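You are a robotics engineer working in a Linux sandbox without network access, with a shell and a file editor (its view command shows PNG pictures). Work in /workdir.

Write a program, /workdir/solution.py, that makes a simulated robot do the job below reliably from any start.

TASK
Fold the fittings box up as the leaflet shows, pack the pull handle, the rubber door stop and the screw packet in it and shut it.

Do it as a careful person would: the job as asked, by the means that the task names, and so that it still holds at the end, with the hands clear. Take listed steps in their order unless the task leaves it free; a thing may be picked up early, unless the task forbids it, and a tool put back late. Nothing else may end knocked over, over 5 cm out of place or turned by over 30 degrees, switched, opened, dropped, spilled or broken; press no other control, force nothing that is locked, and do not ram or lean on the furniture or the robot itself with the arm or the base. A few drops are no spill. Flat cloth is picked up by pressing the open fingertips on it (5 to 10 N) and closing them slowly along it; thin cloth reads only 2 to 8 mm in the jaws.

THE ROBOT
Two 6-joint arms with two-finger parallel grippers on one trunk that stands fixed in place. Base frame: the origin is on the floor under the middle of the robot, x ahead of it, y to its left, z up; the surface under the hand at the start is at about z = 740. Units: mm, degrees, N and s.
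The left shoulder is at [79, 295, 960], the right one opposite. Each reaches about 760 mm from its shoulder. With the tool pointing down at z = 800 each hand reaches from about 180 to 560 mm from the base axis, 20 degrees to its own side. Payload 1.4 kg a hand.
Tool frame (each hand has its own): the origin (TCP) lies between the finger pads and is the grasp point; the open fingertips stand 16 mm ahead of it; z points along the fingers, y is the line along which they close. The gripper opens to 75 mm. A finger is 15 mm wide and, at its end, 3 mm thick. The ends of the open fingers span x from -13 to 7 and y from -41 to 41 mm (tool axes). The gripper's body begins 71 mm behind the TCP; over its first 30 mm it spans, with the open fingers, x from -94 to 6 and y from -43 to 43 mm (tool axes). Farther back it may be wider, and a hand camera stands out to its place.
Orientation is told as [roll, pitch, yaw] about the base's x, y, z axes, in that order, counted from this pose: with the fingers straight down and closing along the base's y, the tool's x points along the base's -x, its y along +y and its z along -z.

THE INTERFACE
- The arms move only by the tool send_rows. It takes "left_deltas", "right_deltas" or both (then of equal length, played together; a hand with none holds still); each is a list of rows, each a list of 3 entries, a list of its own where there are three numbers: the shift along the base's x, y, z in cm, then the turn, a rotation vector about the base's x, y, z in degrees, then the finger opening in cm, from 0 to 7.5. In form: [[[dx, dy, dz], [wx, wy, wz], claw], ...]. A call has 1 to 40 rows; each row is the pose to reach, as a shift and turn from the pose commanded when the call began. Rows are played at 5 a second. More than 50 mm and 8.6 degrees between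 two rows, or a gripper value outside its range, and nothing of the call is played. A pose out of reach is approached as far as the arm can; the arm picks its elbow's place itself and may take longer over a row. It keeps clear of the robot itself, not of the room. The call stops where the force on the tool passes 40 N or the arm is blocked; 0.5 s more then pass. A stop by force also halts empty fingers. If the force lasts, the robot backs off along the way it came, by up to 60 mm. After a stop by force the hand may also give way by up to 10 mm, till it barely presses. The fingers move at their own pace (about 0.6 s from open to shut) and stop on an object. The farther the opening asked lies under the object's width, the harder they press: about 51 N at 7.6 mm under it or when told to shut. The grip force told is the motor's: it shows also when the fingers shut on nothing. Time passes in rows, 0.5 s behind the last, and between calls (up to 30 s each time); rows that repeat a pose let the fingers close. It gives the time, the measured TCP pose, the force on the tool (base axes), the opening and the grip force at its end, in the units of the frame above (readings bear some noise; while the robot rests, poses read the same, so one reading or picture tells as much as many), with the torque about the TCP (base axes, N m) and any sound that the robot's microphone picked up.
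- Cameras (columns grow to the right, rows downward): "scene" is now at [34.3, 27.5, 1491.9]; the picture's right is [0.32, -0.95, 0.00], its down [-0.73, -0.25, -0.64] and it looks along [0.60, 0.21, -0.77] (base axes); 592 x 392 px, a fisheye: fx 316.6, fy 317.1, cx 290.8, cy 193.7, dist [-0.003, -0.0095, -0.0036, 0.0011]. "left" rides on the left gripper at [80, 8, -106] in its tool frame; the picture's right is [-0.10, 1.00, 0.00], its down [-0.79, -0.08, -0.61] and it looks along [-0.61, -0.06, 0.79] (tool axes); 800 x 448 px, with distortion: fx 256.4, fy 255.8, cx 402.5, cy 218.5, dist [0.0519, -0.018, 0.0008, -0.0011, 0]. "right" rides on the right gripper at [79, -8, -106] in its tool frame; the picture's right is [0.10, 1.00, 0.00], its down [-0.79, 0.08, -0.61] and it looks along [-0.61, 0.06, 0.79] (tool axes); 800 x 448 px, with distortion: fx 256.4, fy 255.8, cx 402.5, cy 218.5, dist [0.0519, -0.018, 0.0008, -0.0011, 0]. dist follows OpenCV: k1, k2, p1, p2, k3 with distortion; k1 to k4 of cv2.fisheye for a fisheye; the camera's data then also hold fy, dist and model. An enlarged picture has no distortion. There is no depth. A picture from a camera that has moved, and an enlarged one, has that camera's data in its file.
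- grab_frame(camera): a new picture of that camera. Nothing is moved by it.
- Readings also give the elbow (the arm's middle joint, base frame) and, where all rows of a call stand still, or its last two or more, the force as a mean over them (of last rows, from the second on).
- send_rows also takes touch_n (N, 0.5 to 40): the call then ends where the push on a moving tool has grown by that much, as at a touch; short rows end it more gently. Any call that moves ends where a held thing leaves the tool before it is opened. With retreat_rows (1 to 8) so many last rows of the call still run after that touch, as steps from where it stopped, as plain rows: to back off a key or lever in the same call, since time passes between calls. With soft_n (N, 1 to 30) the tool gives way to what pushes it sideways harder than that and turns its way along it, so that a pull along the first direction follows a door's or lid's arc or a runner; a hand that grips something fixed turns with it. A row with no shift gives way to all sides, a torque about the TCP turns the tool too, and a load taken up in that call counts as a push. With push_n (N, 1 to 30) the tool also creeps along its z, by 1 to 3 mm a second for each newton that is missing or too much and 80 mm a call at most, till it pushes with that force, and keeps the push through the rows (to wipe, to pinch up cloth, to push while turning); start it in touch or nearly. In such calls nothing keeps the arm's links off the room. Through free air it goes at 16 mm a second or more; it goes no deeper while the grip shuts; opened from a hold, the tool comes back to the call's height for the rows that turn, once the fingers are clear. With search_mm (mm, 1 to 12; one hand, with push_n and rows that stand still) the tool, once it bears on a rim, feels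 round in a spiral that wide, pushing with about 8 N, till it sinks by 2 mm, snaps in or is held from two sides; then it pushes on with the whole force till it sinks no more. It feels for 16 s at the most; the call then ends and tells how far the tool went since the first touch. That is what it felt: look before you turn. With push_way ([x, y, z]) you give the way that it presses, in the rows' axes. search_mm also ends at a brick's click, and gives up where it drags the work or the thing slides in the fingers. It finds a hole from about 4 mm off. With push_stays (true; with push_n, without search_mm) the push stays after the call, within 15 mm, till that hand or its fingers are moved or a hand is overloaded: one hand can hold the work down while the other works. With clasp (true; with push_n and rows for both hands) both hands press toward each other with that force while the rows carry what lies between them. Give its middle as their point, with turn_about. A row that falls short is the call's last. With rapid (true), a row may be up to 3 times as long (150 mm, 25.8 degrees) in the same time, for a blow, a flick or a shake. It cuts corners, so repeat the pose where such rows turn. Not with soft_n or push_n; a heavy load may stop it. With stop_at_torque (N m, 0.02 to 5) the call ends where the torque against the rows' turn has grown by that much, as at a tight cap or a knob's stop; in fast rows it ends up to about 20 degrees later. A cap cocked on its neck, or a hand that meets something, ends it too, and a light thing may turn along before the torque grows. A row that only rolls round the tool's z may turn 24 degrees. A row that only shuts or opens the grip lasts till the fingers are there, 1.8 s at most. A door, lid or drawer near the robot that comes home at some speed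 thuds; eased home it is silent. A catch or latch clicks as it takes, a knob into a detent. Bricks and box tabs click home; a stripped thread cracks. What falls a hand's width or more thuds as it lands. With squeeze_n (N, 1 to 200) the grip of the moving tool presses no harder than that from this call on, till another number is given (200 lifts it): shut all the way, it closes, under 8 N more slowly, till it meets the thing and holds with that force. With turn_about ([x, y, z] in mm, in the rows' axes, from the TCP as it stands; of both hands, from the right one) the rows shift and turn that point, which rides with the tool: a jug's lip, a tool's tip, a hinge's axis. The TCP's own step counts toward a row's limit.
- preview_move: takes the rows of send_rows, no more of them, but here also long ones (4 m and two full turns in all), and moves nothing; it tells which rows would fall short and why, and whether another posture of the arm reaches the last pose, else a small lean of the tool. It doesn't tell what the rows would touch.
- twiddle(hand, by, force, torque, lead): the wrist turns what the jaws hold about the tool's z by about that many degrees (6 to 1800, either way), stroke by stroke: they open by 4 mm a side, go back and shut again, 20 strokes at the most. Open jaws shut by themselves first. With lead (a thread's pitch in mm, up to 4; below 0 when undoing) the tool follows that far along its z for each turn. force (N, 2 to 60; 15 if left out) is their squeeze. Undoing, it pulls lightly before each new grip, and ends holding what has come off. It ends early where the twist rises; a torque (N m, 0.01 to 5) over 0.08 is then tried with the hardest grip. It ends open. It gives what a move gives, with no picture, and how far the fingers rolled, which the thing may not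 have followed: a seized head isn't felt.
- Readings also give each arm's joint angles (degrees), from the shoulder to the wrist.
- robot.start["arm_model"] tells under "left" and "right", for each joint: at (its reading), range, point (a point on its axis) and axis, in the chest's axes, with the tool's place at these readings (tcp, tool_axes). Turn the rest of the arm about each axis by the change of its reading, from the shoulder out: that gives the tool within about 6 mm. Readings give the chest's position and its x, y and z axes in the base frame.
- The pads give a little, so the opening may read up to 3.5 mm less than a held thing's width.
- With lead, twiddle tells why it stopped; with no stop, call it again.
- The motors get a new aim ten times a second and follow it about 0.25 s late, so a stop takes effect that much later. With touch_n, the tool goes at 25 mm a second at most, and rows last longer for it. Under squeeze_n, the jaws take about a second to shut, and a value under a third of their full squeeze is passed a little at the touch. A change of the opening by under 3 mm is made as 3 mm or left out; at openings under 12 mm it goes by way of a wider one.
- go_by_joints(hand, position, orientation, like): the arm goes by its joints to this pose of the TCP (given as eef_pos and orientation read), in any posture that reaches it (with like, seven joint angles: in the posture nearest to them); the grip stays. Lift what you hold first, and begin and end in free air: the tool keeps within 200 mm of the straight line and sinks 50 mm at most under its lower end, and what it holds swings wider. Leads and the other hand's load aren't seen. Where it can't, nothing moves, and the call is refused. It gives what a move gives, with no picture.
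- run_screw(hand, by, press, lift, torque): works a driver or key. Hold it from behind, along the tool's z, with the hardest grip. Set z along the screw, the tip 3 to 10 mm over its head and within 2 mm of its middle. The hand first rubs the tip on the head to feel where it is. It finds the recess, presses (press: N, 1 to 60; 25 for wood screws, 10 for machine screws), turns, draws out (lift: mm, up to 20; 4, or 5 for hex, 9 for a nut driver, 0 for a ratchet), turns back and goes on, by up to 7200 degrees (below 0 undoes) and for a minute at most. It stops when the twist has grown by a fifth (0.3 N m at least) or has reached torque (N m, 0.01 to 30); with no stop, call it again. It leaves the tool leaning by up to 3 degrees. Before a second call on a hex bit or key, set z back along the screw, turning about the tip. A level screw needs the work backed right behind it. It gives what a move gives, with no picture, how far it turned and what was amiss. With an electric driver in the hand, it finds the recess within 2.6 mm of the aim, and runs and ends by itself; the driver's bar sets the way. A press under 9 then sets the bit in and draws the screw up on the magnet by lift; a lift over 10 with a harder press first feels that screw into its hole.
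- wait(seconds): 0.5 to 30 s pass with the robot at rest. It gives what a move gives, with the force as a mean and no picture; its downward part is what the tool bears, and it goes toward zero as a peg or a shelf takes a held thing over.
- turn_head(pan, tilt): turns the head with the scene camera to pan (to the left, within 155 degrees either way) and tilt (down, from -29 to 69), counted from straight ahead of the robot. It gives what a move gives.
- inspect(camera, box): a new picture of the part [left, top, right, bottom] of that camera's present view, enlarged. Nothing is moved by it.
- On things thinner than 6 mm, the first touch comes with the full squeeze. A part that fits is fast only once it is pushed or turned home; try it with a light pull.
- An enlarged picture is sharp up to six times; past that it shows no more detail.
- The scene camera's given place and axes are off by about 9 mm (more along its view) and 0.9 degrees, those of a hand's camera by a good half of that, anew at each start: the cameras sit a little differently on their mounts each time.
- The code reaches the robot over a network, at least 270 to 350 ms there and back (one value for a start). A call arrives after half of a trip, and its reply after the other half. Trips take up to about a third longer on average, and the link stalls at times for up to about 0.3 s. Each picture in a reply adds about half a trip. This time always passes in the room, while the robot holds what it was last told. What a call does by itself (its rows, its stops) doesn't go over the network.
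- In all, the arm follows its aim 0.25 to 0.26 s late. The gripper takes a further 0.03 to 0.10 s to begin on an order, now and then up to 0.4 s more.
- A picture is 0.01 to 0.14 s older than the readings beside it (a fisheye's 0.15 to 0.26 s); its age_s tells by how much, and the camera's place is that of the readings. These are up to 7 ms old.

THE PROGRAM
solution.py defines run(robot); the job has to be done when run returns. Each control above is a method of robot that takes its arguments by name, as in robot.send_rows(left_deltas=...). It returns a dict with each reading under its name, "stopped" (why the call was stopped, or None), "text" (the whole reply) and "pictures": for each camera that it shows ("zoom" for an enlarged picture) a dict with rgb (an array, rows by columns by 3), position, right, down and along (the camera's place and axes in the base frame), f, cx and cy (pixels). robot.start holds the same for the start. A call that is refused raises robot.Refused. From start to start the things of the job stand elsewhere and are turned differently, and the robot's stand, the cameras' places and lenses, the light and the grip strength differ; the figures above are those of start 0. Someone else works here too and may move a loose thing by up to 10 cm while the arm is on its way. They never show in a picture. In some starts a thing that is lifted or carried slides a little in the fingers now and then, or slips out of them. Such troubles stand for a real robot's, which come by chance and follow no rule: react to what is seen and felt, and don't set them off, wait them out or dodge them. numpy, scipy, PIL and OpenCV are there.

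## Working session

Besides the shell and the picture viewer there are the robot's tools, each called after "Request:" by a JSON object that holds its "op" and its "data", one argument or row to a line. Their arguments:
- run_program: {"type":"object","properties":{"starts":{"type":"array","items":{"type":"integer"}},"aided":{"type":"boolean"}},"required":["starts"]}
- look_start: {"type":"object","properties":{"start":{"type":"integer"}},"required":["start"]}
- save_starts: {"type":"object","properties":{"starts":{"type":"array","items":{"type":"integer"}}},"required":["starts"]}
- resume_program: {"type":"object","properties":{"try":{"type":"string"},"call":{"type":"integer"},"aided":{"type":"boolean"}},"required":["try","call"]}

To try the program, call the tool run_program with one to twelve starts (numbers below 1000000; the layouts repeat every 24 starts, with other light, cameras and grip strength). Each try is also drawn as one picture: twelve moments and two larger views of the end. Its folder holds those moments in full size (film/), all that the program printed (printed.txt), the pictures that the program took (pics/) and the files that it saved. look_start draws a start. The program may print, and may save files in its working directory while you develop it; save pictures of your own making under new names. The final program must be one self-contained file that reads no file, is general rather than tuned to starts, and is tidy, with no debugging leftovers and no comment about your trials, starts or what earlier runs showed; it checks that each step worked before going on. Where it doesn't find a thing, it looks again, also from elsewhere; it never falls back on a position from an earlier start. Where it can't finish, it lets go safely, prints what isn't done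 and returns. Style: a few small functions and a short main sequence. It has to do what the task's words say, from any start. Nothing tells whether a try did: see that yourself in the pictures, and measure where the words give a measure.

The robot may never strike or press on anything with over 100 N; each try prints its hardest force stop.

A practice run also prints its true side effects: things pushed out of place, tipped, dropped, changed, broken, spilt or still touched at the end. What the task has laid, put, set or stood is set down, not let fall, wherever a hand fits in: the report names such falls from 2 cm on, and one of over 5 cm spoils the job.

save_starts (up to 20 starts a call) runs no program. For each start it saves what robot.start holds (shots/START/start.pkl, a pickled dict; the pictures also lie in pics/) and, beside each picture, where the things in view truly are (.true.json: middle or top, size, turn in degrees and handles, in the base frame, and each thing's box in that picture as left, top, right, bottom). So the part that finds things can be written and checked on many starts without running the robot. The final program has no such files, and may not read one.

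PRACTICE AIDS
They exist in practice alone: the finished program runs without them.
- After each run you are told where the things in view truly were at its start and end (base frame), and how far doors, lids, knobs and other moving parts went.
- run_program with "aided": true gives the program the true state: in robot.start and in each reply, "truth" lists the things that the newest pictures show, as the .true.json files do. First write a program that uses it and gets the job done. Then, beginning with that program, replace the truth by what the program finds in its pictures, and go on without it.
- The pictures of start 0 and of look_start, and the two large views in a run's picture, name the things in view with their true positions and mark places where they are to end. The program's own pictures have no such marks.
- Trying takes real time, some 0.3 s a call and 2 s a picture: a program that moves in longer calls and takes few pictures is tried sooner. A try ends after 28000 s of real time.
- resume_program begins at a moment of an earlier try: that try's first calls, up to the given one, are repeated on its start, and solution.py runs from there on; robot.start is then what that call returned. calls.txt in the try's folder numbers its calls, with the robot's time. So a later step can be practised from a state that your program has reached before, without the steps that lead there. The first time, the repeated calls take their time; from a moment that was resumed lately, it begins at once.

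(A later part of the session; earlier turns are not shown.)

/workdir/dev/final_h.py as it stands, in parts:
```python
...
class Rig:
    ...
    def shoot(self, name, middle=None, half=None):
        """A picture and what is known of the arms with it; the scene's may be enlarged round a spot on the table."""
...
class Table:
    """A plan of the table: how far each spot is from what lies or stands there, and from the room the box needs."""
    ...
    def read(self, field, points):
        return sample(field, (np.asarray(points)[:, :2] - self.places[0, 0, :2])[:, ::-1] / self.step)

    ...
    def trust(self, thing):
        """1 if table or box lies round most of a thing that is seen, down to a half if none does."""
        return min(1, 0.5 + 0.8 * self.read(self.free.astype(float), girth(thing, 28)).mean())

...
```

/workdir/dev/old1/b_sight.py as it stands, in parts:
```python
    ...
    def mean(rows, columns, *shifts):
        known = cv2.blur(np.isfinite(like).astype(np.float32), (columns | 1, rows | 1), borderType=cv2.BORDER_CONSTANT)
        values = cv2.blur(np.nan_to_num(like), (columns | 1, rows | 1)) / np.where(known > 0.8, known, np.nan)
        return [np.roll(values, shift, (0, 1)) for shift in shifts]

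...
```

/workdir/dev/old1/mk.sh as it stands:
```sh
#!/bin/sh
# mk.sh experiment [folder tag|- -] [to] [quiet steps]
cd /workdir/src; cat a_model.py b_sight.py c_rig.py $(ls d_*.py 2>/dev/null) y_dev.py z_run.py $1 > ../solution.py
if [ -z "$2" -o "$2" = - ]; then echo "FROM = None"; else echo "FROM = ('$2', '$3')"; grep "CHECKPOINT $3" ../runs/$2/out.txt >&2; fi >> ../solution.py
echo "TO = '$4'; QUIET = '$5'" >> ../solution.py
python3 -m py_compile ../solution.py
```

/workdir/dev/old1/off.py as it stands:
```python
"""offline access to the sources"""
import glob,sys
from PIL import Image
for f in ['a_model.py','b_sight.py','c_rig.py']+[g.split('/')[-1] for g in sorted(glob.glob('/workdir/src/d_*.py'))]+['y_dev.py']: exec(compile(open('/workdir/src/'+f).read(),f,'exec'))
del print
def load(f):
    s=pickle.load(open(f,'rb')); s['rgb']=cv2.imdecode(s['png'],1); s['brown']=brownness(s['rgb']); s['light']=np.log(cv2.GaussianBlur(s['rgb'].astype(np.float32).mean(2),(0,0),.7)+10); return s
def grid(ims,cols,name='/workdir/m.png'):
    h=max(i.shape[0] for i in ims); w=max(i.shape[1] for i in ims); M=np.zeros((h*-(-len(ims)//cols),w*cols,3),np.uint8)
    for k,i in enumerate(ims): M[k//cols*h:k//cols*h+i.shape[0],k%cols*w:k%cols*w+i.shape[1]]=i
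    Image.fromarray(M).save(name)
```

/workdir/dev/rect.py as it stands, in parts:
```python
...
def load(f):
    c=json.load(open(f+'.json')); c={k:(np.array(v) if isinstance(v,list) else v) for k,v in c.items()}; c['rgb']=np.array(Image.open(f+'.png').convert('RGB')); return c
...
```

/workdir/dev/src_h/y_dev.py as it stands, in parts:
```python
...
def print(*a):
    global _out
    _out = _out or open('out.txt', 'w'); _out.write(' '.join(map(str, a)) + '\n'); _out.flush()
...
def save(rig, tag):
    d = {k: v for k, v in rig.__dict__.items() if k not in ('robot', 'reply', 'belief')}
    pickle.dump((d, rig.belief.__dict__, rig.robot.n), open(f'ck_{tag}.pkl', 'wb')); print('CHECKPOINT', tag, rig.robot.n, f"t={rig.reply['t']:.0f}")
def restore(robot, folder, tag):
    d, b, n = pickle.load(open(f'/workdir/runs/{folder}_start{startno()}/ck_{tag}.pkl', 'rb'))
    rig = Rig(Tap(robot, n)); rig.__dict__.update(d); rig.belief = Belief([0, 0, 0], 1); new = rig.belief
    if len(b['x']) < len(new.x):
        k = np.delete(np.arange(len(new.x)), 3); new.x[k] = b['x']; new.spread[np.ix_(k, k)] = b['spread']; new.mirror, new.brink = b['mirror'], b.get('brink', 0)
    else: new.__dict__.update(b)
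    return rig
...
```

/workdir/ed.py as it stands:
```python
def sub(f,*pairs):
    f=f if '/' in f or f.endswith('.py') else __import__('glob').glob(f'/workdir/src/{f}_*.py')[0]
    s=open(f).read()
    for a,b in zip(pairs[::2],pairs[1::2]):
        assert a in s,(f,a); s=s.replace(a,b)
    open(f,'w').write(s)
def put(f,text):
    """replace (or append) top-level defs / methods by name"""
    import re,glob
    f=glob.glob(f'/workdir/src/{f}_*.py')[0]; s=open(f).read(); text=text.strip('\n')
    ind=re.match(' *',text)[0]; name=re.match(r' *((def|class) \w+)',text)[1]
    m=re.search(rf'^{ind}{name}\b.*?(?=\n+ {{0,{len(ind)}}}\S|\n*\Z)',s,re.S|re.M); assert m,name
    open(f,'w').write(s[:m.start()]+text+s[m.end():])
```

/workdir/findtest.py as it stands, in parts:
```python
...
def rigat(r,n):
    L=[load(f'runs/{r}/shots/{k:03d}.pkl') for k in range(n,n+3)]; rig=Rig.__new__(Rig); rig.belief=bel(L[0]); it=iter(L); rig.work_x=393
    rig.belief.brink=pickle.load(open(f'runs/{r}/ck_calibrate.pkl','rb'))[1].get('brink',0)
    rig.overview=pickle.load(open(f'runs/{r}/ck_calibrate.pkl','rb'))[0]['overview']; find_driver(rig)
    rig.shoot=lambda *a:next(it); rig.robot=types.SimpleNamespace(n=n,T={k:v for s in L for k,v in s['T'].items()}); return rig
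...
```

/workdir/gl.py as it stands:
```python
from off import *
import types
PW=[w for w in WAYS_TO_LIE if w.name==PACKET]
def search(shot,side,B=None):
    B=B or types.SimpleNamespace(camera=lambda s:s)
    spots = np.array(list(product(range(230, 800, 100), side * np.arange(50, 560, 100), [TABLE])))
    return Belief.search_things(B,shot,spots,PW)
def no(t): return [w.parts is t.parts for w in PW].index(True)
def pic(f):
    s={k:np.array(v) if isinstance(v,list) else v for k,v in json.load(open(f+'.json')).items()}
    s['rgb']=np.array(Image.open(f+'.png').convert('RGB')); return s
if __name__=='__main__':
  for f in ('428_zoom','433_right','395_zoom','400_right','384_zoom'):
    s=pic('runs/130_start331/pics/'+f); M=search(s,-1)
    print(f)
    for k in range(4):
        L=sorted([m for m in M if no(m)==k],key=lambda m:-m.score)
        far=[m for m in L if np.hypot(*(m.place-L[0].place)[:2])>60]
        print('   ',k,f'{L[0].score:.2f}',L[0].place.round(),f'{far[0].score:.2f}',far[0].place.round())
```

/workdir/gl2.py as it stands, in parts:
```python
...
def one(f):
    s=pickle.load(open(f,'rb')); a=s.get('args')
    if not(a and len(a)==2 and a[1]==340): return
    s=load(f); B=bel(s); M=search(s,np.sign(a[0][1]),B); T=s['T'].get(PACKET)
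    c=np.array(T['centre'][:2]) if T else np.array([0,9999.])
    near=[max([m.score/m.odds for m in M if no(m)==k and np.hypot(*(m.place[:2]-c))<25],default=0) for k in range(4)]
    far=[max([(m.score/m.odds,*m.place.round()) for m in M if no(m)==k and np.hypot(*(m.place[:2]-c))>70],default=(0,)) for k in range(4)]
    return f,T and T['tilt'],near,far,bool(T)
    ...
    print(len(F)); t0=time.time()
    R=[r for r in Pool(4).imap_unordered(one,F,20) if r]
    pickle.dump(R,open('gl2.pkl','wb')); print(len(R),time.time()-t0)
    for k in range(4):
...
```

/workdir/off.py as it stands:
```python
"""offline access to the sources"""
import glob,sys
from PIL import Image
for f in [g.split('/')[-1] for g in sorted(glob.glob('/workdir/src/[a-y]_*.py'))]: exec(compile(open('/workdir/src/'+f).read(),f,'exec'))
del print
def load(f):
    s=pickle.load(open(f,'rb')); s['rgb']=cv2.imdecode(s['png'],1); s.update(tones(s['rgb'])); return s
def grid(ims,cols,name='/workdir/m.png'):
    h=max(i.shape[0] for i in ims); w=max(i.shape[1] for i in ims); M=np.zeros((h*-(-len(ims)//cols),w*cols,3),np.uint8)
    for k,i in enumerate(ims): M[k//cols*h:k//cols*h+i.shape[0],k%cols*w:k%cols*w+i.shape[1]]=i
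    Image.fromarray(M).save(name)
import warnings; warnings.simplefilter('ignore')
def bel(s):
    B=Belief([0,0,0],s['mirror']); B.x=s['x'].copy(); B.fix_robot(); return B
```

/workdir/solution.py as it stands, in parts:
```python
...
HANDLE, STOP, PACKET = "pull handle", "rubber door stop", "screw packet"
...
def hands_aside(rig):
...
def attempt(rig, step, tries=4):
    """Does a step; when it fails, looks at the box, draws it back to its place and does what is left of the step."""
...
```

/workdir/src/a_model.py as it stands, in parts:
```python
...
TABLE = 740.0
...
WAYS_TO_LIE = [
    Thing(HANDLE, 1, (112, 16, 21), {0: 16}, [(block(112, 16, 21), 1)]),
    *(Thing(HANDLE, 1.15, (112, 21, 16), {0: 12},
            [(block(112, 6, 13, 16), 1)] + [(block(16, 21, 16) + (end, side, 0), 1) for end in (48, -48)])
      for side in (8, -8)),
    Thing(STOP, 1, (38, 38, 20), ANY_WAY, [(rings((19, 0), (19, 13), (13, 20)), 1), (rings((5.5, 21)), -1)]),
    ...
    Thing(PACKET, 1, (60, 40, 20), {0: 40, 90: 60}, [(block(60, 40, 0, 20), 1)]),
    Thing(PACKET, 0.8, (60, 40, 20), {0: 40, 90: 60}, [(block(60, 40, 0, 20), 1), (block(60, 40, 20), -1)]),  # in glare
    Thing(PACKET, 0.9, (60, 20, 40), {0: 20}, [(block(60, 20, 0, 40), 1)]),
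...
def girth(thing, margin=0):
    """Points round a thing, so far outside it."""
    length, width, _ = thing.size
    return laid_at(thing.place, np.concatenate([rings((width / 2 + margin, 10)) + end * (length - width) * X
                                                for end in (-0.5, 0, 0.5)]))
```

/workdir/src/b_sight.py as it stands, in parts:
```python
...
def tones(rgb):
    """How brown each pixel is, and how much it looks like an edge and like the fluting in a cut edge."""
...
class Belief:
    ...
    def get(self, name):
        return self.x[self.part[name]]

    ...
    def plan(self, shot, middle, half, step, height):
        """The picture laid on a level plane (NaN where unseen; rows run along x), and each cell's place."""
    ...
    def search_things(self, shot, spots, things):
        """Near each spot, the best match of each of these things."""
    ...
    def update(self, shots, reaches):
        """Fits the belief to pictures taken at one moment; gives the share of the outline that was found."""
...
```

```bash
cd /workdir; python3 - <<'E'
s=open('gl2.py').read()
s=s.replace("    R=[r for r in Pool(4).imap_unordered(one,F,20) if r]\n","""    random.seed(1); random.shuffle(F); R=[]
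    for f in F:
        r=one(f)
        if r: R.append(r)
        if time.time()-t0>300: break
""")
open('gl2.py','w').write(s)
E
OMP_NUM_THREADS=1 timeout 420 python3 -u gl2.py
```

```text
4939
159 300.35264444351196
0 [28.6 35.7 43.3 59.6]
     [0.6, 403.0, -299.0, 168.0] ('runs/105_start320/shots/029.pkl', True)
     [0.43, 688.0, -87.0, 72.0] ('runs/113_start301/shots/283.pkl', True)
     [0.43, 719.0, -93.0, 156.0] ('runs/113_start301/shots/317.pkl', True)
     [0.43, 485.0, -152.0, 0.0] ('runs/121_start311/shots/274.pkl', True)
     [0.42, 710.0, -312.0, 0.0] ('runs/113_start301/shots/046.pkl', True)
1 [30.4 38.1 44.5 51. ]
     [0.51, 269.0, 0.0, 18.0] ('runs/113_start298/shots/028.pkl', True)
     [0.46, 331.0, 31.0, 6.0] ('runs/115_start314/shots/324.pkl', True)
     [0.44, 572.0, 204.0, 108.0] ('runs/113_start294/shots/028.pkl', True)
     [0.43, 331.0, 86.0, 6.0] ('runs/113_start314/shots/323.pkl', True)
     [0.43, 693.0, -308.0, 0.0] ('runs/113_start301/shots/283.pkl', True)
2 [29.2 38.2 47.1 52.8]
     [0.53, 470.0, -173.0, 66.0] ('runs/113_start301/shots/046.pkl', True)
     [0.48, 689.0, -290.0, 168.0] ('runs/113_start301/shots/283.pkl', True)
     [0.47, 689.0, -291.0, 174.0] ('runs/113_start301/shots/317.pkl', True)
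     [0.45, 689.0, -290.0, 168.0] ('runs/113_start301/shots/300.pkl', True)
     [0.44, 469.0, -261.0, 66.0] ('runs/105_start320/shots/029.pkl', True)
3 [26.5 36.4 45.4 51.1]
     [0.51, 679.0, -288.0, 170.0] ('runs/113_start301/shots/283.pkl', True)
     [0.46, 679.0, -290.0, 0.0] ('runs/113_start301/shots/317.pkl', True)
     [0.45, 679.0, -286.0, 170.0] ('runs/113_start301/shots/046.pkl', True)
     [0.44, 679.0, -286.0, 170.0] ('runs/113_start301/shots/300.pkl', True)
     [0.42, 547.0, 610.0, 60.0] ('runs/102_start289/shots/304.pkl', True)
79 [[70.4 52.  38.5  0. ]
 [71.1 52.5 38.8  0. ]
 [80.6 53.9 43.2 26.5]
 [89.3 59.9 48.9 52.4]
 [92.4 75.2 60.5 69.5]
 [94.1 80.3 91.5 82.8]] 0.0379746835443038
```

```bash
cd /workdir; cat > gl3.py <<'E'
from gl import *
for f in sorted(glob.glob('runs/129_*/shots/3*.pkl')):
    s=pickle.load(open(f,'rb'))
    if s['name']=='scene' and not s['args'] and s['mirror']>0: break
print(f)
s=load(f); B=bel(s); B.x[B.part['scene mount']]=0; B.x[B.part['scene shake']]=0; B.x[B.part['place']]=(392,-96,-6)
for k in ('393','426'):
    p=pic(f'runs/130_start331/pics/{k}_scene'); s.update(p); s.update(tones(s['rgb'])); s['axes']=np.array([s[k] for k in ('right','down','along')])
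    rig=types.SimpleNamespace(belief=B,shoot=lambda *a:s,work_x=393)
    t=Table(rig); th=PW[0]._replace(place=np.array([485,-431,174.]))
    print(_trust(t,th))
rgb,_=B.plan(s,(420,0),640,4,0); rgb=np.nan_to_num(rgb).astype(np.uint8)
o=rgb.copy(); o[~t.free]//=3
for x,y in ((girth(th,28)[:,:2]-t.places[0,0,:2])/4).astype(int): o[x,y]=(255,0,0)
grid([cv2.resize(i[::-1,::-1][60:240].copy(),None,fx=3,fy=3,interpolation=cv2.INTER_NEAREST) for i in (rgb,o)],1)
E
timeout 200 python3 gl3.py
```

```text
runs/129_start299/shots/303.pklTraceback (most recent call last):
  File "/workdir/gl3.py", line 10, in <module>
    t=Table(rig); th=PW[0]._replace(place=np.array([485,-431,174.]))
  File "e_things.py", line 17, in __init__
  File "d_look.py", line 170, in work_place
AttributeError: 'types.SimpleNamespace' object has no attribute 'driver'
```

View /workdir/m.png

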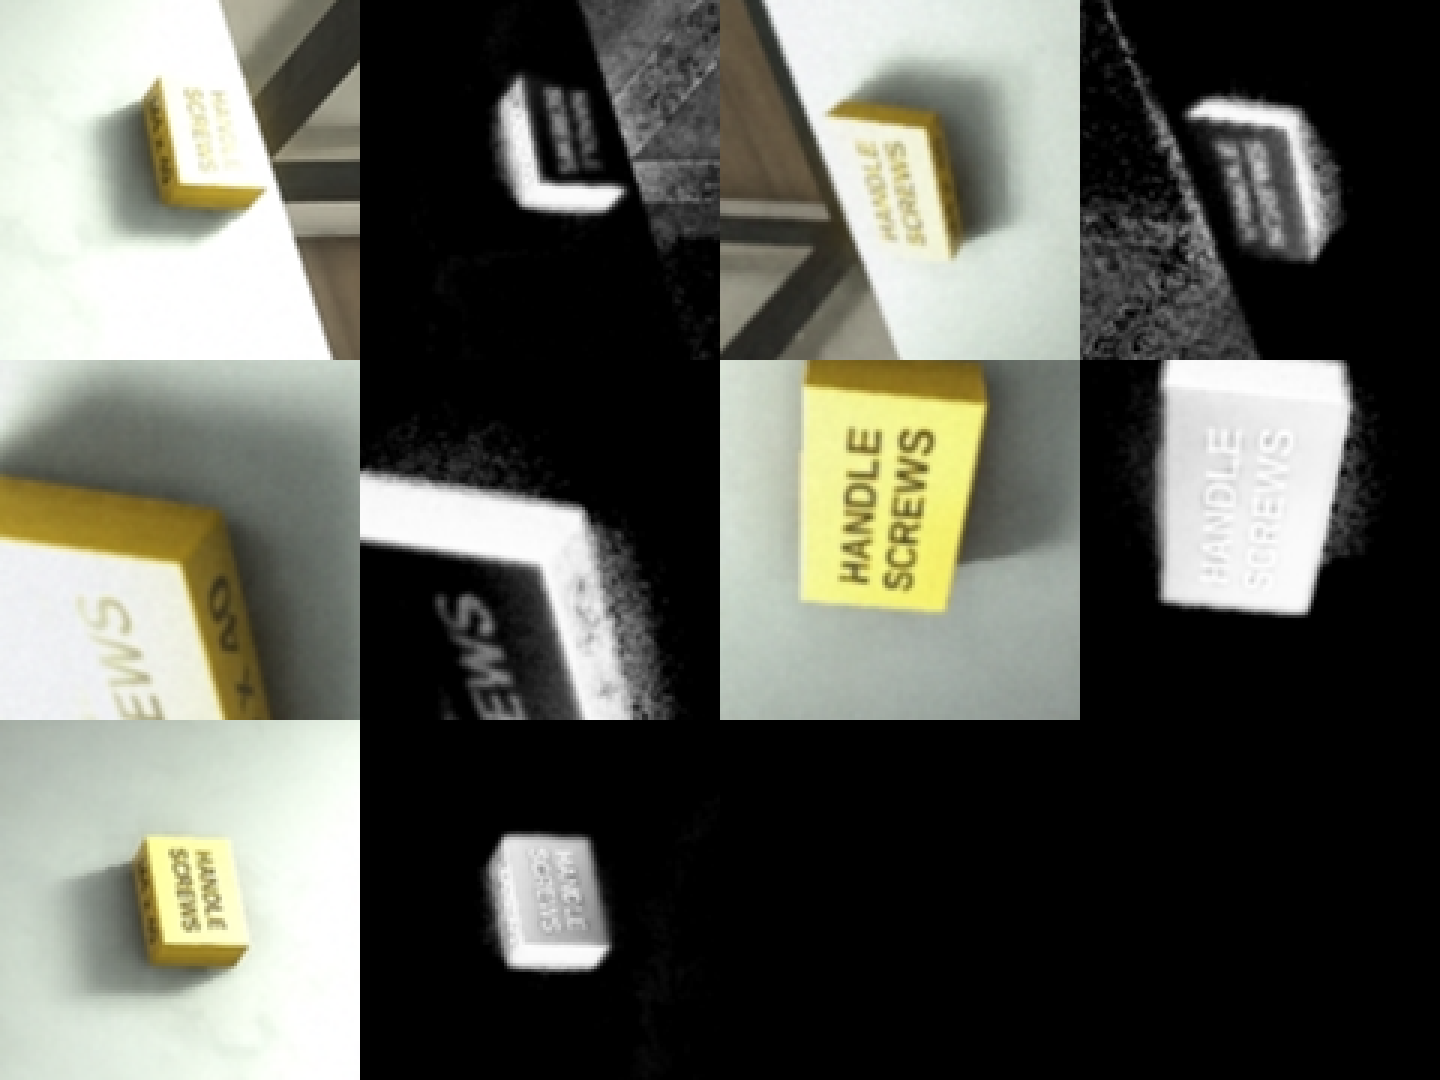

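```bash
cd /workdir; sed -n 160,178p src/d_look.py; sed -i 's/^s=load(f); B=bel(s);/import off; off.work_place=lambda rig: np.array([392,-96,-6.])\ns=load(f); B=bel(s);/; s/_trust(t,th)/off._trust(t,th)/' gl3.py; timeout 200 python3 gl3.py
```

```text
        raise Failed("the box is not to be seen in the shape it should have")
    for folds in choices:
        belief.set_folds(max(folds, key=lambda angles: belief.evidence(shot, angles)))
    if pinned and (not rig.pinning() or out_of_place(rig) > 2):
        raise Failed("the box did not stay where it was pinned")
    return shot


def work_place(rig):
    """Where the box is folded: both hands reach its base, and one its lid, with room left beside the screwdriver."""
    room = np.sign(rig.driver[1]) * np.interp(abs(rig.driver[1]), (420, 490), (25, 0))
    return np.array([rig.work_x, -85 * rig.belief.mirror - room, 0])


def out_of_place(rig):
    return abs((rig.belief.get("place") - work_place(rig)) / (10, 13, 4)).max()


def slide_box(rig, goal):
runs/129_start299/shots/303.pkl
0.6509017710943296
0.6509017710943296
```

View /workdir/m.png

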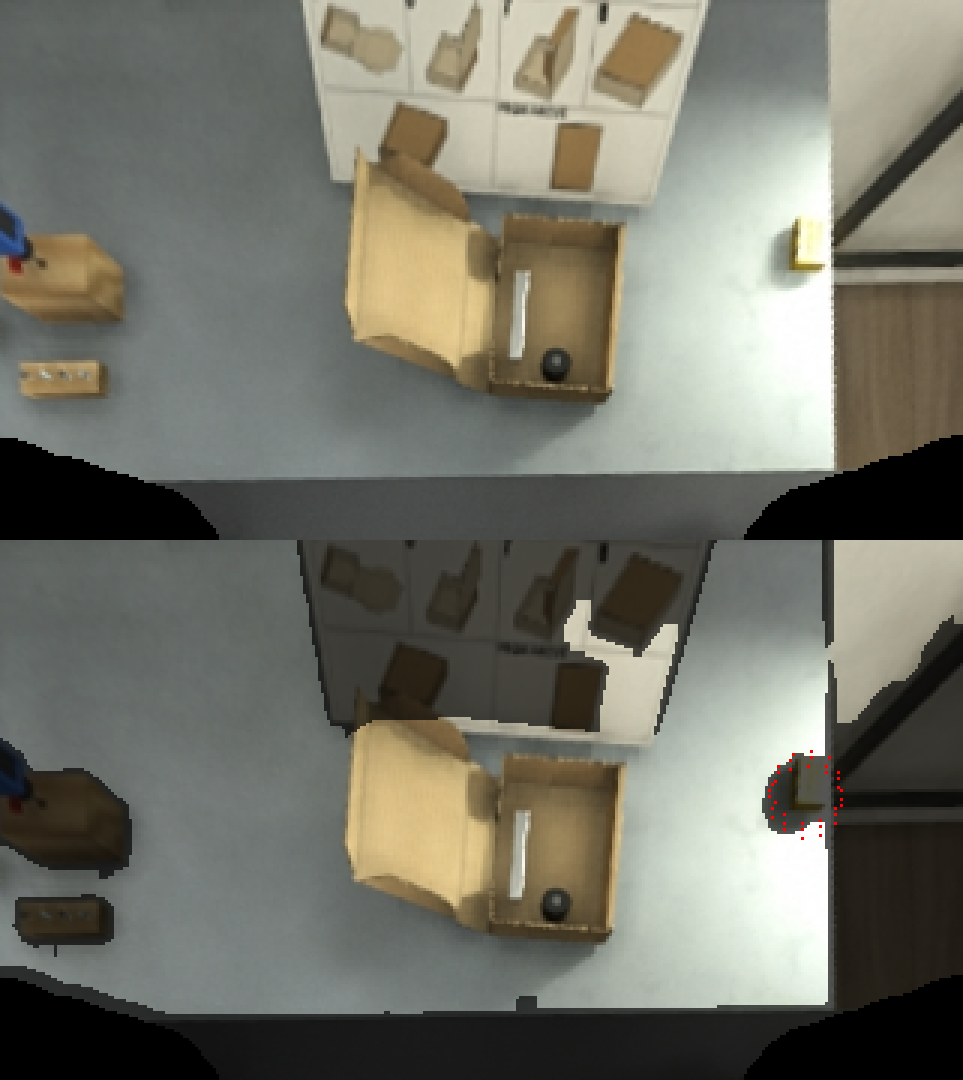

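```bash
cd /workdir; sed -i 's/Thing(PACKET, 0.8, (60, 40, 20)/Thing(PACKET, 0.9, (60, 40, 20)/' src/a_model.py; cat > gl4.py <<'E'
from findtest import *
import off, random
cv2.setNumThreads(1)
J=[]
for d in sorted(glob.glob('runs/*')):
    if int(d.split('/')[1].split('_')[0])<113 or not os.path.exists(d+'/ck_calibrate.pkl'): continue
    N=[]
    for f in sorted(glob.glob(d+'/shots/*.pkl')):
        a=pickle.load(open(f,'rb')).get('args')
        if a and len(a)==2 and a[1]==340 and a[0][1]>0: N.append(int(f[-7:-4])-1)
    if N: J+=[(d[5:],N[0]),(d[5:],N[len(N)//2])]
random.seed(0); random.shuffle(J); J=J[int(sys.argv[1])::2]; t0=time.time(); R=[]
for r,n in J:
    if time.time()-t0>420: break
    try: rig=rigat(r,n); t=Table(rig)
    except Exception as e: continue
    M=[]
    for side in (1,-1):
        spots = np.array(list(product(range(230, 800, 100), side * np.arange(50, 560, 100), [TABLE])))
        M+=rig.belief.search_things(rig.shoot(),spots,WAYS_TO_LIE)
    fr=t.free.astype(float)
    for m in M:
        T=rig.robot.T.get(m.name)
        if T and m.score>0.35: R.append((r,n,m.name,m.score,m.place,np.hypot(*(m.place[:2]-T['centre'][:2])),[t.read(fr,girth(m,k)).mean() for k in (28,40,50)]))
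pickle.dump(R,open(f'gl4_{sys.argv[1]}.pkl','wb')); builtins.print(len({x[:2] for x in R}),len(J))
E
(OMP_NUM_THREADS=1 timeout 520 python3 gl4.py 0 & OMP_NUM_THREADS=1 timeout 520 python3 gl4.py 1; wait)
cat > gl5.py <<'E'
import pickle,numpy as np,collections
R=sum((pickle.load(open(f'gl4_{k}.pkl','rb')) for k in (0,1)),[])
V={'28':lambda s:s[0],'40':lambda s:s[1],'50':lambda s:s[2],'mean':lambda s:(s[0]+s[2])/2,'max':lambda s:max(s[0],s[2])}
for name in ('pull handle','rubber door stop','screw packet'):
    for v,f in V.items():
        t=collections.defaultdict(float); w=collections.defaultdict(float)
        for r,n,nm,sc,pl,e,s in R:
            if nm!=name: continue
            x=sc*min(1,.5+.8*f(s))
            if e<30: t[r,n]=max(t[r,n],x)
            elif e>70: w[r,n]=max(w[r,n],x)
        print(name[:6],v,'true',np.percentile(list(t.values()),[0,5,50]).round(2),'false',np.percentile(list(w.values()),[50,95,100]).round(2),'margin',np.sort([t[k]-w[k] for k in t])[:3].round(2))
E
python3 gl5.py
```

```text
28 40
28 40
pull h 28 true [0.66 0.7  0.88] false [0.45 0.57 0.59] margin [0.17 0.27 0.27]
pull h 40 true [0.66 0.78 0.89] false [0.45 0.55 0.58] margin [0.12 0.31 0.32]
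pull h 50 true [0.66 0.79 0.89] false [0.45 0.51 0.56] margin [0.11 0.32 0.35]
pull h mean true [0.66 0.76 0.88] false [0.45 0.54 0.58] margin [0.14 0.31 0.31]
pull h max true [0.66 0.79 0.89] false [0.46 0.57 0.59] margin [0.11 0.28 0.3 ]
rubber 28 true [0.76 0.81 0.88] false [0.47 0.55 0.6 ] margin [0.25 0.27 0.27]
rubber 40 true [0.76 0.81 0.88] false [0.48 0.55 0.6 ] margin [0.21 0.21 0.25]
rubber 50 true [0.76 0.77 0.88] false [0.49 0.56 0.6 ] margin [0.21 0.21 0.25]
rubber mean true [0.76 0.8  0.88] false [0.47 0.55 0.6 ] margin [0.23 0.23 0.25]
rubber max true [0.76 0.81 0.88] false [0.49 0.56 0.6 ] margin [0.21 0.21 0.25]
screw  28 true [0.67 0.69 0.78] false [0.41 0.59 0.62] margin [0.22 0.23 0.26]
screw  40 true [0.75 0.77 0.89] false [0.41 0.6  0.62] margin [0.26 0.29 0.31]
screw  50 true [0.75 0.77 0.9 ] false [0.41 0.6  0.62] margin [0.26 0.29 0.31]
screw  mean true [0.75 0.77 0.89] false [0.41 0.6  0.62] margin [0.26 0.29 0.31]
screw  max true [0.75 0.77 0.9 ] false [0.41 0.6  0.62] margin [0.26 0.29 0.31]
```

```bash
cd /workdir; python3 - <<'E'
import pickle,numpy as np
R=sum((pickle.load(open(f'gl4_{k}.pkl','rb')) for k in (0,1)),[])
L=sorted([(round(sc*min(1,.5+.8*s[1]),2),r,n,pl.round().tolist(),round(e)) for r,n,nm,sc,pl,e,s in R if nm=='screw packet' and e>70],reverse=True)
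for l in L[:14]: print(l)
E
python3 - <<'E'
from ed import *
sub('e','self.read(self.free.astype(float), girth(thing, 28))','self.read(self.free.astype(float), girth(thing, 40))')
E
timeout 200 python3 gl3.py; grep -n "def girth" -A8 src/a_model.py
```

```text
(0.62, '113_start301', 281, [377.0, 416.0, 90.0], 845)
(0.6, '113_start320', 27, [403.0, -299.0, 168.0], 152)
(0.57, '113_start301', 281, [378.0, 415.0, 90.0], 844)
(0.57, '113_start301', 27, [377.0, 414.0, 90.0], 844)
(0.56, '113_start320', 27, [404.0, -298.0, 168.0], 152)
(0.54, '113_start301', 27, [376.0, 414.0, 90.0], 844)
(0.49, '113_start301', 281, [375.0, 413.0, 90.0], 842)
(0.46, '115_start303', 27, [304.0, -290.0, 138.0], 180)
(0.46, '113_start301', 27, [377.0, 412.0, 90.0], 841)
(0.46, '113_start298', 27, [269.0, 0.0, 18.0], 570)
(0.45, '121_start310', 27, [467.0, -192.0, 90.0], 253)
(0.44, '121_start310', 27, [466.0, -189.0, 90.0], 255)
(0.44, '113_start320', 27, [466.0, -258.0, 168.0], 127)
(0.44, '113_start301', 27, [332.0, 105.0, 60.0], 539)
runs/129_start299/shots/303.pkl
0.9347084815223541
0.9166817017755708
248:def girth(thing, margin=0):
249-    """Points round a thing, so far outside it."""
250-    length, width, _ = thing.size
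251-    return laid_at(thing.place, np.concatenate([rings((width / 2 + margin, 10)) + end * (length - width) * X
252-                                                for end in (-0.5, 0, 0.5)]))
253-
254-
```

```bash
cd /workdir; sed -i 's/def pose_no(t): .*/def pose_no(t): return [w.parts is t.parts for w in WAYS_TO_LIE if w.name == t.name].index(True)/' src/y_dev.py; cat mk.sh rep.sh; ./mk.sh; wc -l solution.py; grep -v "s [a-z_]*$" runs/130_start333/calls.txt | head; grep -v "s [a-z_]*$" runs/130_start337/calls.txt | head
```

```text
#!/bin/sh
# [PEEK="steps"|all] [ADOPT=1] [TRIES=n] [EXP=file] mk.sh [folder tag|- -] [to]
cd /workdir/src; cat [a-z]_*.py $EXP > ../solution.py
if [ -z "$1" -o "$1" = - ]; then echo "FROM = None"; else echo "FROM = ('$1', '$2')"; grep "CHECKPOINT $2" ../runs/$1_*/out.txt >&2; fi >> ../solution.py
echo "TO = '$3'; PEEKS = '$PEEK'; ADOPT = ${ADOPT:-0}; TRIES = ${TRIES:-3}" >> ../solution.py
python3 -m py_compile ../solution.py
#!/bin/sh
cd /workdir; for d in runs/$1_*; do echo "== ${d#runs/} $(grep -hE '^(FAILED|GAVE|LOOKFAIL|CLOSE)' $d/out.txt | tr '\n' ';' | cut -c1-500) $(grep CHECKPOINT $d/out.txt | tail -1 | cut -c11-) $(tail -2 $d/printed.txt) $(grep -h '^NOTE' $d/out.txt | cut -c5-130 | tr '\n' ';') $(grep -h '^PICK' $d/out.txt | cut -d' ' -f3,6 | tr '\n' ';') drv$(grep -c DRIVER $d/out.txt)"; done
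1943 solution.py
```

Request:
{"op": "run_program", "data": {
  "starts": [331,333,337],
  "aided": true
}}

```text
start 331: the program ran to its end; ended at 1150 s after 390 calls; force stops 0; side effects: none; picture: runs/131_start331/film.png
truly, at the start (base frame, mm): fittings box middle [281.0, -123.0, 741.0], turned -18.0 degrees; pull handle middle [494.0, 272.0, 750.0], turned 106.0 degrees; fittings box inside top [282.0, -121.0, 743.0], turned -18.0 degrees; rubber door stop middle [229.0, 383.0, 750.0], turned -173.0 degrees; screw packet middle [450.0, -324.0, 750.0], turned 160.0 degrees; fittings box lid middle [342.0, 65.0, 741.0], turned to 0.0 degrees (shut 90.0, open 0.0); fittings box right side middle [401.0, -162.0, 741.0], turned to 0.0 degrees (shut 90.0, open 0.0); fittings box lid flap middle [370.0, 152.0, 741.0], turned to 0.0 degrees (shut 90.0, open 0.0); fittings box right front ear middle [370.0, -259.0, 741.0], turned to -0.0 degrees (shut 90.0, open 0.0); fittings box left lid wing middle [232.0, 103.0, 741.0], turned to 0.0 degrees (shut 90.0, open 0.0); fittings box front wall middle [250.0, -219.0, 741.0], turned to -0.0 degrees (shut 90.0, open 0.0); fittings box wall top middle [242.0, -246.0, 741.0], turned to -0.0 degrees (shut 90.0, open 0.0); fittings box inner wall middle [233.0, -272.0, 741.0], turned to -0.0 degrees (shut 90.0, open 0.0); fittings box back wall middle [312.0, -26.0, 741.0], turned to -0.0 degrees (shut 90.0, open 0.0); fittings box right back ear middle [432.0, -66.0, 741.0], turned to 0.0 degrees (shut 90.0, open 0.0); fittings box right lid wing middle [453.0, 32.0, 741.0], turned to 0.0 degrees (shut 90.0, open 0.0)
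truly, at the end (base frame, mm): fittings box middle [391.0, -96.0, 741.0], turned -4.0 degrees; rubber door stop middle [332.0, -101.0, 753.0], turned -115.0 degrees; electric cross screwdriver middle [434.0, 520.0, 899.0], turned -90.0 degrees; hanger screw middle [320.0, 503.0, 762.0], turned 0.0 degrees; screw block middle [320.0, 540.0, 750.0], turned -90.0 degrees; tool block middle [435.0, 520.0, 775.0], turned -90.0 degrees; hub cap middle [250.0, 655.0, 745.0], turned 0.0 degrees; hub cap middle [250.0, 710.0, 745.0], turned 0.0 degrees; fittings box wall top middle [385.0, -169.0, 791.0], turned to 87.9 degrees (shut 90.0, open 0.0); fittings box front wall middle [385.0, -172.0, 766.0], turned to 89.4 degrees (shut 90.0, open 0.0); fittings box inner wall middle [386.0, -165.0, 767.0], turned to 91.3 degrees (shut 90.0, open 0.0); fittings box lid flap middle [386.0, -161.0, 764.0], turned to 85.8 degrees (shut 90.0, open 0.0)
truly, parts that move: fittings box lid turns from 90 (shut) to 0 (open) degrees: 0 at the start, -0.4 to 94.1 on the way, 94.1 at the end; fittings box right side turns from 90 (shut) to 0 (open) degrees: 0 at the start, 0 to 138.5 on the way, 89.6 at the end; fittings box lid flap turns from 90 (shut) to 0 (open) degrees: 0 at the start, 0 to 112.3 on the way, 85.8 at the end; fittings box right front ear turns from 90 (shut) to 0 (open) degrees: -0 at the start, -8 to 139.1 on the way, 89.6 at the end; fittings box left lid wing turns from 90 (shut) to 0 (open) degrees: 0 at the start, 0 to 170.3 on the way, 88.5 at the end; fittings box front wall turns from 90 (shut) to 0 (open) degrees: -0 at the start, -0.1 to 90.6 on the way, 89.4 at the end; fittings box wall top turns from 90 (shut) to 0 (open) degrees: -0 at the start, -0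 to 97.1 on the way, 87.9 at the end; fittings box inner wall turns from 90 (shut) to 0 (open) degrees: -0 at the start, -0 to 110.7 on the way, 91.3 at the end

start 333: the program ran to its end; ended at 1006 s after 342 calls; force stops 0; side effects: none; picture: runs/131_start333/film.png
truly, at the start (base frame, mm): fittings box middle [351.0, 10.0, 741.0], turned -163.0 degrees; pull handle middle [398.0, 366.0, 750.0], turned -40.0 degrees; fittings box inside top [351.0, 9.0, 743.0], turned -163.0 degrees; rubber door stop middle [573.0, 356.0, 750.0], turned 89.0 degrees; screw packet middle [567.0, -317.0, 750.0], turned -9.0 degrees; fittings box back wall middle [380.0, -87.0, 741.0], turned to -0.0 degrees (shut 90.0, open 0.0); fittings box inner wall middle [306.0, 160.0, 741.0], turned to -0.0 degrees (shut 90.0, open 0.0); fittings box right back ear middle [259.0, -122.0, 741.0], turned to 0.0 degrees (shut 90.0, open 0.0); fittings box wall top middle [314.0, 134.0, 741.0], turned to -0.0 degrees (shut 90.0, open 0.0); fittings box right side middle [230.0, -26.0, 741.0], turned to 0.0 degrees (shut 90.0, open 0.0); fittings box front wall middle [322.0, 107.0, 741.0], turned to -0.0 degrees (shut 90.0, open 0.0); fittings box lid middle [408.0, -179.0, 741.0], turned to 0.0 degrees (shut 90.0, open 0.0); fittings box right lid wing middle [298.0, -215.0, 741.0], turned to 0.0 degrees (shut 90.0, open 0.0); fittings box left front ear middle [442.0, 145.0, 741.0], turned to -0.0 degrees (shut 90.0, open 0.0); fittings box left back ear middle [501.0, -50.0, 741.0], turned to 0.0 degrees (shut 90.0, open 0.0); fittings box right front ear middle [201.0, 72.0, 741.0], turned to -0.0 degrees (shut 90.0, open 0.0)
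truly, at the end (base frame, mm): fittings box middle [392.0, 102.0, 741.0], turned -177.0 degrees; rubber door stop middle [330.0, 118.0, 753.0], turned 90.0 degrees; electric cross screwdriver middle [434.0, 520.0, 899.0], turned -90.0 degrees; screw block middle [320.0, 540.0, 750.0], turned -90.0 degrees; hub cap middle [250.0, 655.0, 745.0], turned 0.0 degrees; tool block middle [435.0, 520.0, 775.0], turned -90.0 degrees; hub cap middle [250.0, 710.0, 745.0], turned 0.0 degrees; nylon wheel middle [250.0, 780.0, 745.0], turned -90.0 degrees; fittings box wall top middle [388.0, 176.0, 791.0], turned to 87.4 degrees (shut 90.0, open 0.0); fittings box front wall middle [388.0, 179.0, 766.0], turned to 89.4 degrees (shut 90.0, open 0.0); fittings box inner wall middle [388.0, 172.0, 767.0], turned to 91.8 degrees (shut 90.0, open 0.0); fittings box lid flap middle [388.0, 168.0, 764.0], turned to 86.9 degrees (shut 90.0, open 0.0)
truly, parts that move: fittings box back wall turns from 90 (shut) to 0 (open) degrees: -0 at the start, -0 to 90.5 on the way, 89.5 at the end; fittings box inner wall turns from 90 (shut) to 0 (open) degrees: -0 at the start, -0 to 110.1 on the way, 91.8 at the end; fittings box right back ear turns from 90 (shut) to 0 (open) degrees: 0 at the start, -5.9 to 164.1 on the way, 89.6 at the end; fittings box wall top turns from 90 (shut) to 0 (open) degrees: -0 at the start, -0 to 97.4 on the way, 87.4 at the end; fittings box right side turns from 90 (shut) to 0 (open) degrees: 0 at the start, 0 to 137.8 on the way, 89.5 at the end; fittings box front wall turns from 90 (shut) to 0 (open) degrees: -0 at the start, -0.1 to 90.5 on the way, 89.4 at the end; fittings box lid turns from 90 (shut) to 0 (open) degrees: 0 at the start, 0 to 93.2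 on the way, 93.2 at the end; fittings box right lid wing turns from 90 (shut) to 0 (open) degrees: 0 at the start, 0 to 171.3 on the way, 88.6 at the end

start 337: the program ran to its end; ended at 1061 s after 362 calls; force stops 0; side effects: none; picture: runs/131_start337/film.png
truly, at the start (base frame, mm): fittings box middle [489.0, -105.0, 741.0], turned 2.0 degrees; pull handle middle [587.0, 306.0, 750.0], turned -35.0 degrees; fittings box inside top [489.0, -104.0, 743.0], turned 2.0 degrees; rubber door stop middle [446.0, 262.0, 750.0], turned -62.0 degrees; screw packet middle [679.0, -95.0, 750.0], turned 38.0 degrees; hub cap middle [400.0, 605.0, 745.0], turned 0.0 degrees; hanger screw middle [470.0, 528.0, 762.0], turned 0.0 degrees; hanger screw middle [470.0, 503.0, 762.0], turned 0.0 degrees; fittings box left side middle [363.0, -110.0, 741.0], turned to 0.0 degrees (shut 90.0, open 0.0); hanger screw middle [470.0, 478.0, 762.0], turned 0.0 degrees; hub cap middle [400.0, 660.0, 745.0], turned 0.0 degrees; hanger screw middle [470.0, 453.0, 762.0], turned 0.0 degrees; screw block middle [470.0, 490.0, 750.0], turned -90.0 degrees; fittings box left back ear middle [360.0, -9.0, 741.0], turned to 0.0 degrees (shut 90.0, open 0.0); fittings box left front ear middle [367.0, -212.0, 741.0], turned to -0.0 degrees (shut 90.0, open 0.0); electric cross screwdriver middle [584.0, 470.0, 899.0], turned -90.0 degrees
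truly, at the end (base frame, mm): fittings box middle [392.0, -100.0, 741.0], turned -2.0 degrees; rubber door stop middle [331.0, -105.0, 753.0], turned -48.0 degrees; hanger screw middle [470.0, 478.0, 762.0], turned 0.0 degrees; hanger screw middle [470.0, 453.0, 762.0], turned 0.0 degrees; hanger screw middle [470.0, 503.0, 762.0], turned 0.0 degrees; hanger screw middle [470.0, 528.0, 762.0], turned 0.0 degrees; screw block middle [470.0, 490.0, 750.0], turned -90.0 degrees; electric cross screwdriver middle [584.0, 470.0, 899.0], turned -90.0 degrees; way bar (green end pushed in: it drives in; red: o middle [579.0, 470.0, 848.0], slid to 5.0 (shut -5.0, open 5.0); fittings box wall top middle [389.0, -173.0, 791.0], turned to 87.7 degrees (shut 90.0, open 0.0); nylon wheel middle [400.0, 730.0, 745.0], turned -90.0 degrees; electric cross screwdriver shaft middle [585.0, 470.0, 795.0], turned to -0.0 degrees (shut 0.0, open 360.0); fittings box front wall middle [389.0, -177.0, 766.0], turned to 89.4 degrees (shut 90.0, open 0.0); fittings box inner wall middle [389.0, -170.0, 767.0], turned to 91.4 degrees (shut 90.0, open 0.0); tool block middle [585.0, 470.0, 775.0], turned -90.0 degrees; fittings box lid flap middle [390.0, -166.0, 764.0], turned to 86.2 degrees (shut 90.0, open 0.0)
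truly, parts that move: fittings box left side turns from 90 (shut) to 0 (open) degrees: 0 at the start, 0 to 137.1 on the way, 89.6 at the end; fittings box left back ear turns from 90 (shut) to 0 (open) degrees: 0 at the start, -4.5 to 165.1 on the way, 90 at the end; fittings box left front ear turns from 90 (shut) to 0 (open) degrees: -0 at the start, -4.6 to 139.1 on the way, 89.6 at the end; way bar (green end pushed in: it drives in; red: o slides from -5 (shut) to 5 (open) mm: 5 at the start, 5 to 5 on the way, 5 at the end; fittings box left lid wing turns from 90 (shut) to 0 (open) degrees: 0 at the start, 0 to 166.4 on the way, 87.9 at the end; fittings box inner wall turns from 90 (shut) to 0 (open) degrees: -0 at the start, -0.1 to 110.4 on the way, 91.4 at the end; fittings box wall top turns from 90 (shut) to 0 (open) degrees: -0 at the start, -0.2 to 97.9 on the way, 87.7 at the end; fittings box lid flap turns from 90 (shut) to 0 (open) degrees: 0 at the start, 0 to 114.9 on the way, 86.2 at the end
```

```bash
cd /workdir; ./rep.sh 131; grep -hE "found|near|PICK|CHECKPOINT" runs/131_start331/out.txt | cut -c1-200; for s in 333 337; do wc -l runs/130_start$s/calls.txt; python3 - <<E
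a=[l.split() for l in open('runs/130_start$s/calls.txt')]; b=[l.split() for l in open('runs/131_start$s/calls.txt')]
print(a[:3], len(a), len(b))
E
done; ls runs/130_start333 runs/130_start333/pics | head -20
```

```text
== 131_start331 CLOSE 115 21 3 11 start_fold;CLOSE 116 21 3 11 start_fold;  shut 389 t=1136   204 ['heard: click, click']; pull g16;scre g39;pull g16;rubb g36;scre g39; drv1
== 131_start333   shut 341 t=992   173 ['heard: click, click']; pull g16;pull g16;rubb g36;scre g39; drv1
== 131_start337   shut 361 t=1047   191 ['heard: click, click']; rubb g35;scre g39;pull g16;rubb g35;scre g39; drv1
CHECKPOINT calibrate 25 t=53
   found 29 pull [472,286,111] 0.95/0.51 e26 rubb [204,388,0] 0.81/0.53 e25 scre [456,-306,162] 0.87/0.44 e19
   near 0.71 [ 3.  6. -1.]
   near 0.66 [ 2.  7. -1.]
PICK 38 pull c6 p12 g16
   found 47 pull [401,288,0] 0.91/0.52 e26
   near 0.92 [ 2. -4.  1.]
   near 0.93 [ 3. -3.  1.]
PICK 55 scre c3 p12 g39
   found 64 scre [505,-327,0] 0.90/0.51 e20
CHECKPOINT clear_table 65 t=152
CHECKPOINT fold_sides 125 t=338
CHECKPOINT fold_back_ears 149 t=406
CHECKPOINT fold_front_ears 173 t=475
CHECKPOINT fold_front 212 t=590
CHECKPOINT raise_back 236 t=662
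CHECKPOINT fold_wings_and_flap 310 t=882
   near 0.92 [0. 3. 0.]
   near 0.89 [0. 2. 0.]
PICK 323 pull c0 p12 g16
   found 332 pull [381,-41,177] 0.95/0.49 e12
   near 0.85 [-3.  5. -1.]
   near 0.83 [-3.  4. -1.]
PICK 340 rubb c188 p0 g36
   found 349 rubb [330,-93,0] 0.91/0.54 e10
   near 0.92 [ 3. -3.  1.]
   near 0.94 [ 3. -3.  1.]
PICK 357 scre c4 p12 g39
   found 366 scre [401,-101,0] 0.89/0.37 e13
CHECKPOINT pack 366 t=1049
CHECKPOINT shut 389 t=1136
343 runs/130_start333/calls.txt
[['1', '4.1', 's', 'send_rows'], ['2', '5.7', 's', 'turn_head'], ['3', '6.1', 's', 'grab_frame']] 343 342
372 runs/130_start337/calls.txt
[['1', '4.5', 's', 'send_rows'], ['2', '6.0', 's', 'turn_head'], ['3', '6.3', 's', 'grab_frame']] 372 362
runs/130_start333:
calls.txt
film
film.png
pics
printed.txt
solution.py

runs/130_start333/pics:
000_left.json
000_left.png
000_right.json
000_right.png
000_scene.json
000_scene.png
004_scene.json
004_scene.png
005_zoom.json
005_zoom.png
009_left.json
```

```bash
cd /workdir; cat src/z_run.py; grep -n "class Rig" -A48 src/c_rig.py; grep -n "def hands_aside" -A14 src/*.py; sed -n 340,345p runs/130_start331/calls.txt; sed -n 333,340p runs/130_start331/calls.txt;  sed -n 310,325p runs/131_start331/calls.txt
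```

```text
def run(robot):
    steps = [calibrate] + STEPS; names = [f.__name__ for f in steps]
    if FROM is None: rig = Rig(Tap(robot))
    else: rig = restore(robot, *FROM); steps = steps[names.index(FROM[1]) + 1:]
    RIG[:] = [rig]
    for f in steps:
        VERBOSE[0] = 1; PEEK[0] = PEEKS == 'all' or f.__name__ in PEEKS.split()
        try: attempt(rig, f, TRIES)
        except Failed as e: print('GAVE UP', e); break
        if f is calibrate: print('shares', np.round(SHARE, 2).tolist(), rig.belief.get('place') - true_place(rig.robot.T, 1) if rig.robot.T else '', rig.driver)
        save(rig, f.__name__)
        if f.__name__ == TO: return
    hands_aside(rig)
56:class Rig:
57-    """The robot, moved in box axes with its friction, softness and reading errors made up for."""
58-
59-    def __init__(self, robot):
60-        self.robot, self.reply, self.belief = robot, robot.start, Belief((0, 0, 0), 1)
61-        self.overview, self.driver, self.adrift, self.laid = None, NOWHERE, set(), set()
62-        self.work_x, self.free_to, self.clicked = WORK_X, np.inf, False
63-        self.command = {hand: read_joints(self.reply, hand) for hand in SIDE}
64-        self.aim = dict(self.command)
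65-        self.ways = {hand: np.zeros(6) for hand in SIDE}
66-        self.last = {hand: key(gap=self.reply[hand + "_finger_gap"], pad=0) for hand in SIDE}
67-
68-    def as_key(self, hand, q, gap, pad):
69-        origin, axes = self.belief.frame()
70-        tcp, frame = tool_pose(hand, q + self.belief.joint_error(hand, q, self.ways[hand]))
71-        frame = axes.T @ frame * [1, self.belief.mirror, 1]
72-        at = (tcp - origin) @ axes + frame @ (TIP + pad * Y)
73-        return key(at, *head_and_lean(frame), gap, pad, self.last[hand][FORCE])
74-
75-    def base_key(self, point, frame, gap=None):
76-        """A waypoint that is given in the base frame."""
77-        frame = self.belief.frame()[1].T @ frame * [1, self.belief.mirror, 1]
78-        return key(self.belief.to_box(point), *head_and_lean(frame), gap, 0)
79-
80-    def hands(self):
81-        """The hand on the side of the front wall, and the one on the side of the lid."""
82-        return ("right", "left")[::self.belief.mirror]
83-
84-    def angle(self, name):
85-        return self.belief.angles()[name]
86-
87-    def pinning(self):
88-        return [hand for hand in SIDE if self.last[hand][FORCE].any()]
89-
90-    def gap(self, hand):
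91-        return self.reply[hand + "_finger_gap"]
92-
93-    def where(self, hand, pad=None):
94-        """Where the fingertip has got to."""
95-        pad = self.last[hand][PAD] if pad is None else pad
96-        return self.as_key(hand, read_joints(self.reply, hand), self.gap(hand), pad)[AT]
97-
98-    def berth(self, hand, q, margin):
99-        """The shift that keeps an arm so far from the screwdriver."""
100-        (middles, radii), (_, width, height) = bulk(hand, q), DRIVER.size
101-        away = middles - laid_at(self.driver, np.minimum(middles[:, 2:] - TABLE, height - width / 4) * Z)
102-        lack = np.maximum(0, radii + width / 2 + margin - np.linalg.norm(away, axis=1))
103-        return unit(lack @ unit(away)) * lack.max()
104-
src/d_look.py:53:def hands_aside(rig):
src/d_look.py-54-    ways = {}
src/d_look.py-55-    for hand in SIDE:
src/d_look.py-56-        if rig.where(hand)[2] < 80:
src/d_look.py-57-            withdraw(rig, hand)
src/d_look.py-58-        if np.linalg.norm(rig.where(hand, 0) - above_shoulder(rig, hand, 470)[AT]) > 40:
src/d_look.py-59-            ways[hand] = [above_shoulder(rig, hand), above_shoulder(rig, hand, 470)]
src/d_look.py-60-    if ways:
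src/d_look.py-61-        rig.move(ways)
src/d_look.py-62-
src/d_look.py-63-
src/d_look.py-64-def box_picture(rig):
src/d_look.py-65-    return rig.shoot("scene", rig.belief.to_base((0, 65, 0)), 280)
src/d_look.py-66-
src/d_look.py-67-
340 972.1 s send_rows
341 972.4 s inspect
342 975.6 s grab_frame
343 976.4 s inspect
344 983.2 s inspect
345 993.0 s send_rows
333 949.9 s inspect
334 957.0 s preview_move
335 962.5 s send_rows
336 962.8 s grab_frame
337 964.9 s send_rows
338 965.1 s grab_frame
339 967.2 s send_rows
340 972.1 s send_rows
310 882.3 s send_rows
311 886.5 s send_rows
312 886.9 s inspect
313 889.7 s grab_frame
314 890.7 s inspect
315 898.2 s inspect
316 907.3 s preview_move
317 912.4 s send_rows
318 912.7 s grab_frame
319 915.0 s send_rows
320 915.3 s grab_frame
321 917.4 s send_rows
322 920.0 s send_rows
323 922.1 s send_rows
324 927.1 s send_rows
325 931.4 s send_rows
```

```bash
cd /workdir; cat > dev/exp_glare.py <<'E'
def run(robot):
    rig = restore(robot, '131', 'pack'); RIG[:] = [rig]; rig.laid = {HANDLE, STOP}
    for f in (pack, shut):
        try: attempt(rig, f, 4)
        except Failed as e: print('GAVE UP', e); break
        save(rig, f.__name__)
    hands_aside(rig)
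E
EXP=../dev/exp_glare.py ./mk.sh; tail -12 solution.py
```

```text
        save(rig, f.__name__)
        if f.__name__ == TO: return
    hands_aside(rig)
def run(robot):
    rig = restore(robot, '131', 'pack'); RIG[:] = [rig]; rig.laid = {HANDLE, STOP}
    for f in (pack, shut):
        try: attempt(rig, f, 4)
        except Failed as e: print('GAVE UP', e); break
        save(rig, f.__name__)
    hands_aside(rig)
FROM = None
TO = ''; PEEKS = ''; ADOPT = 0; TRIES = 3
```

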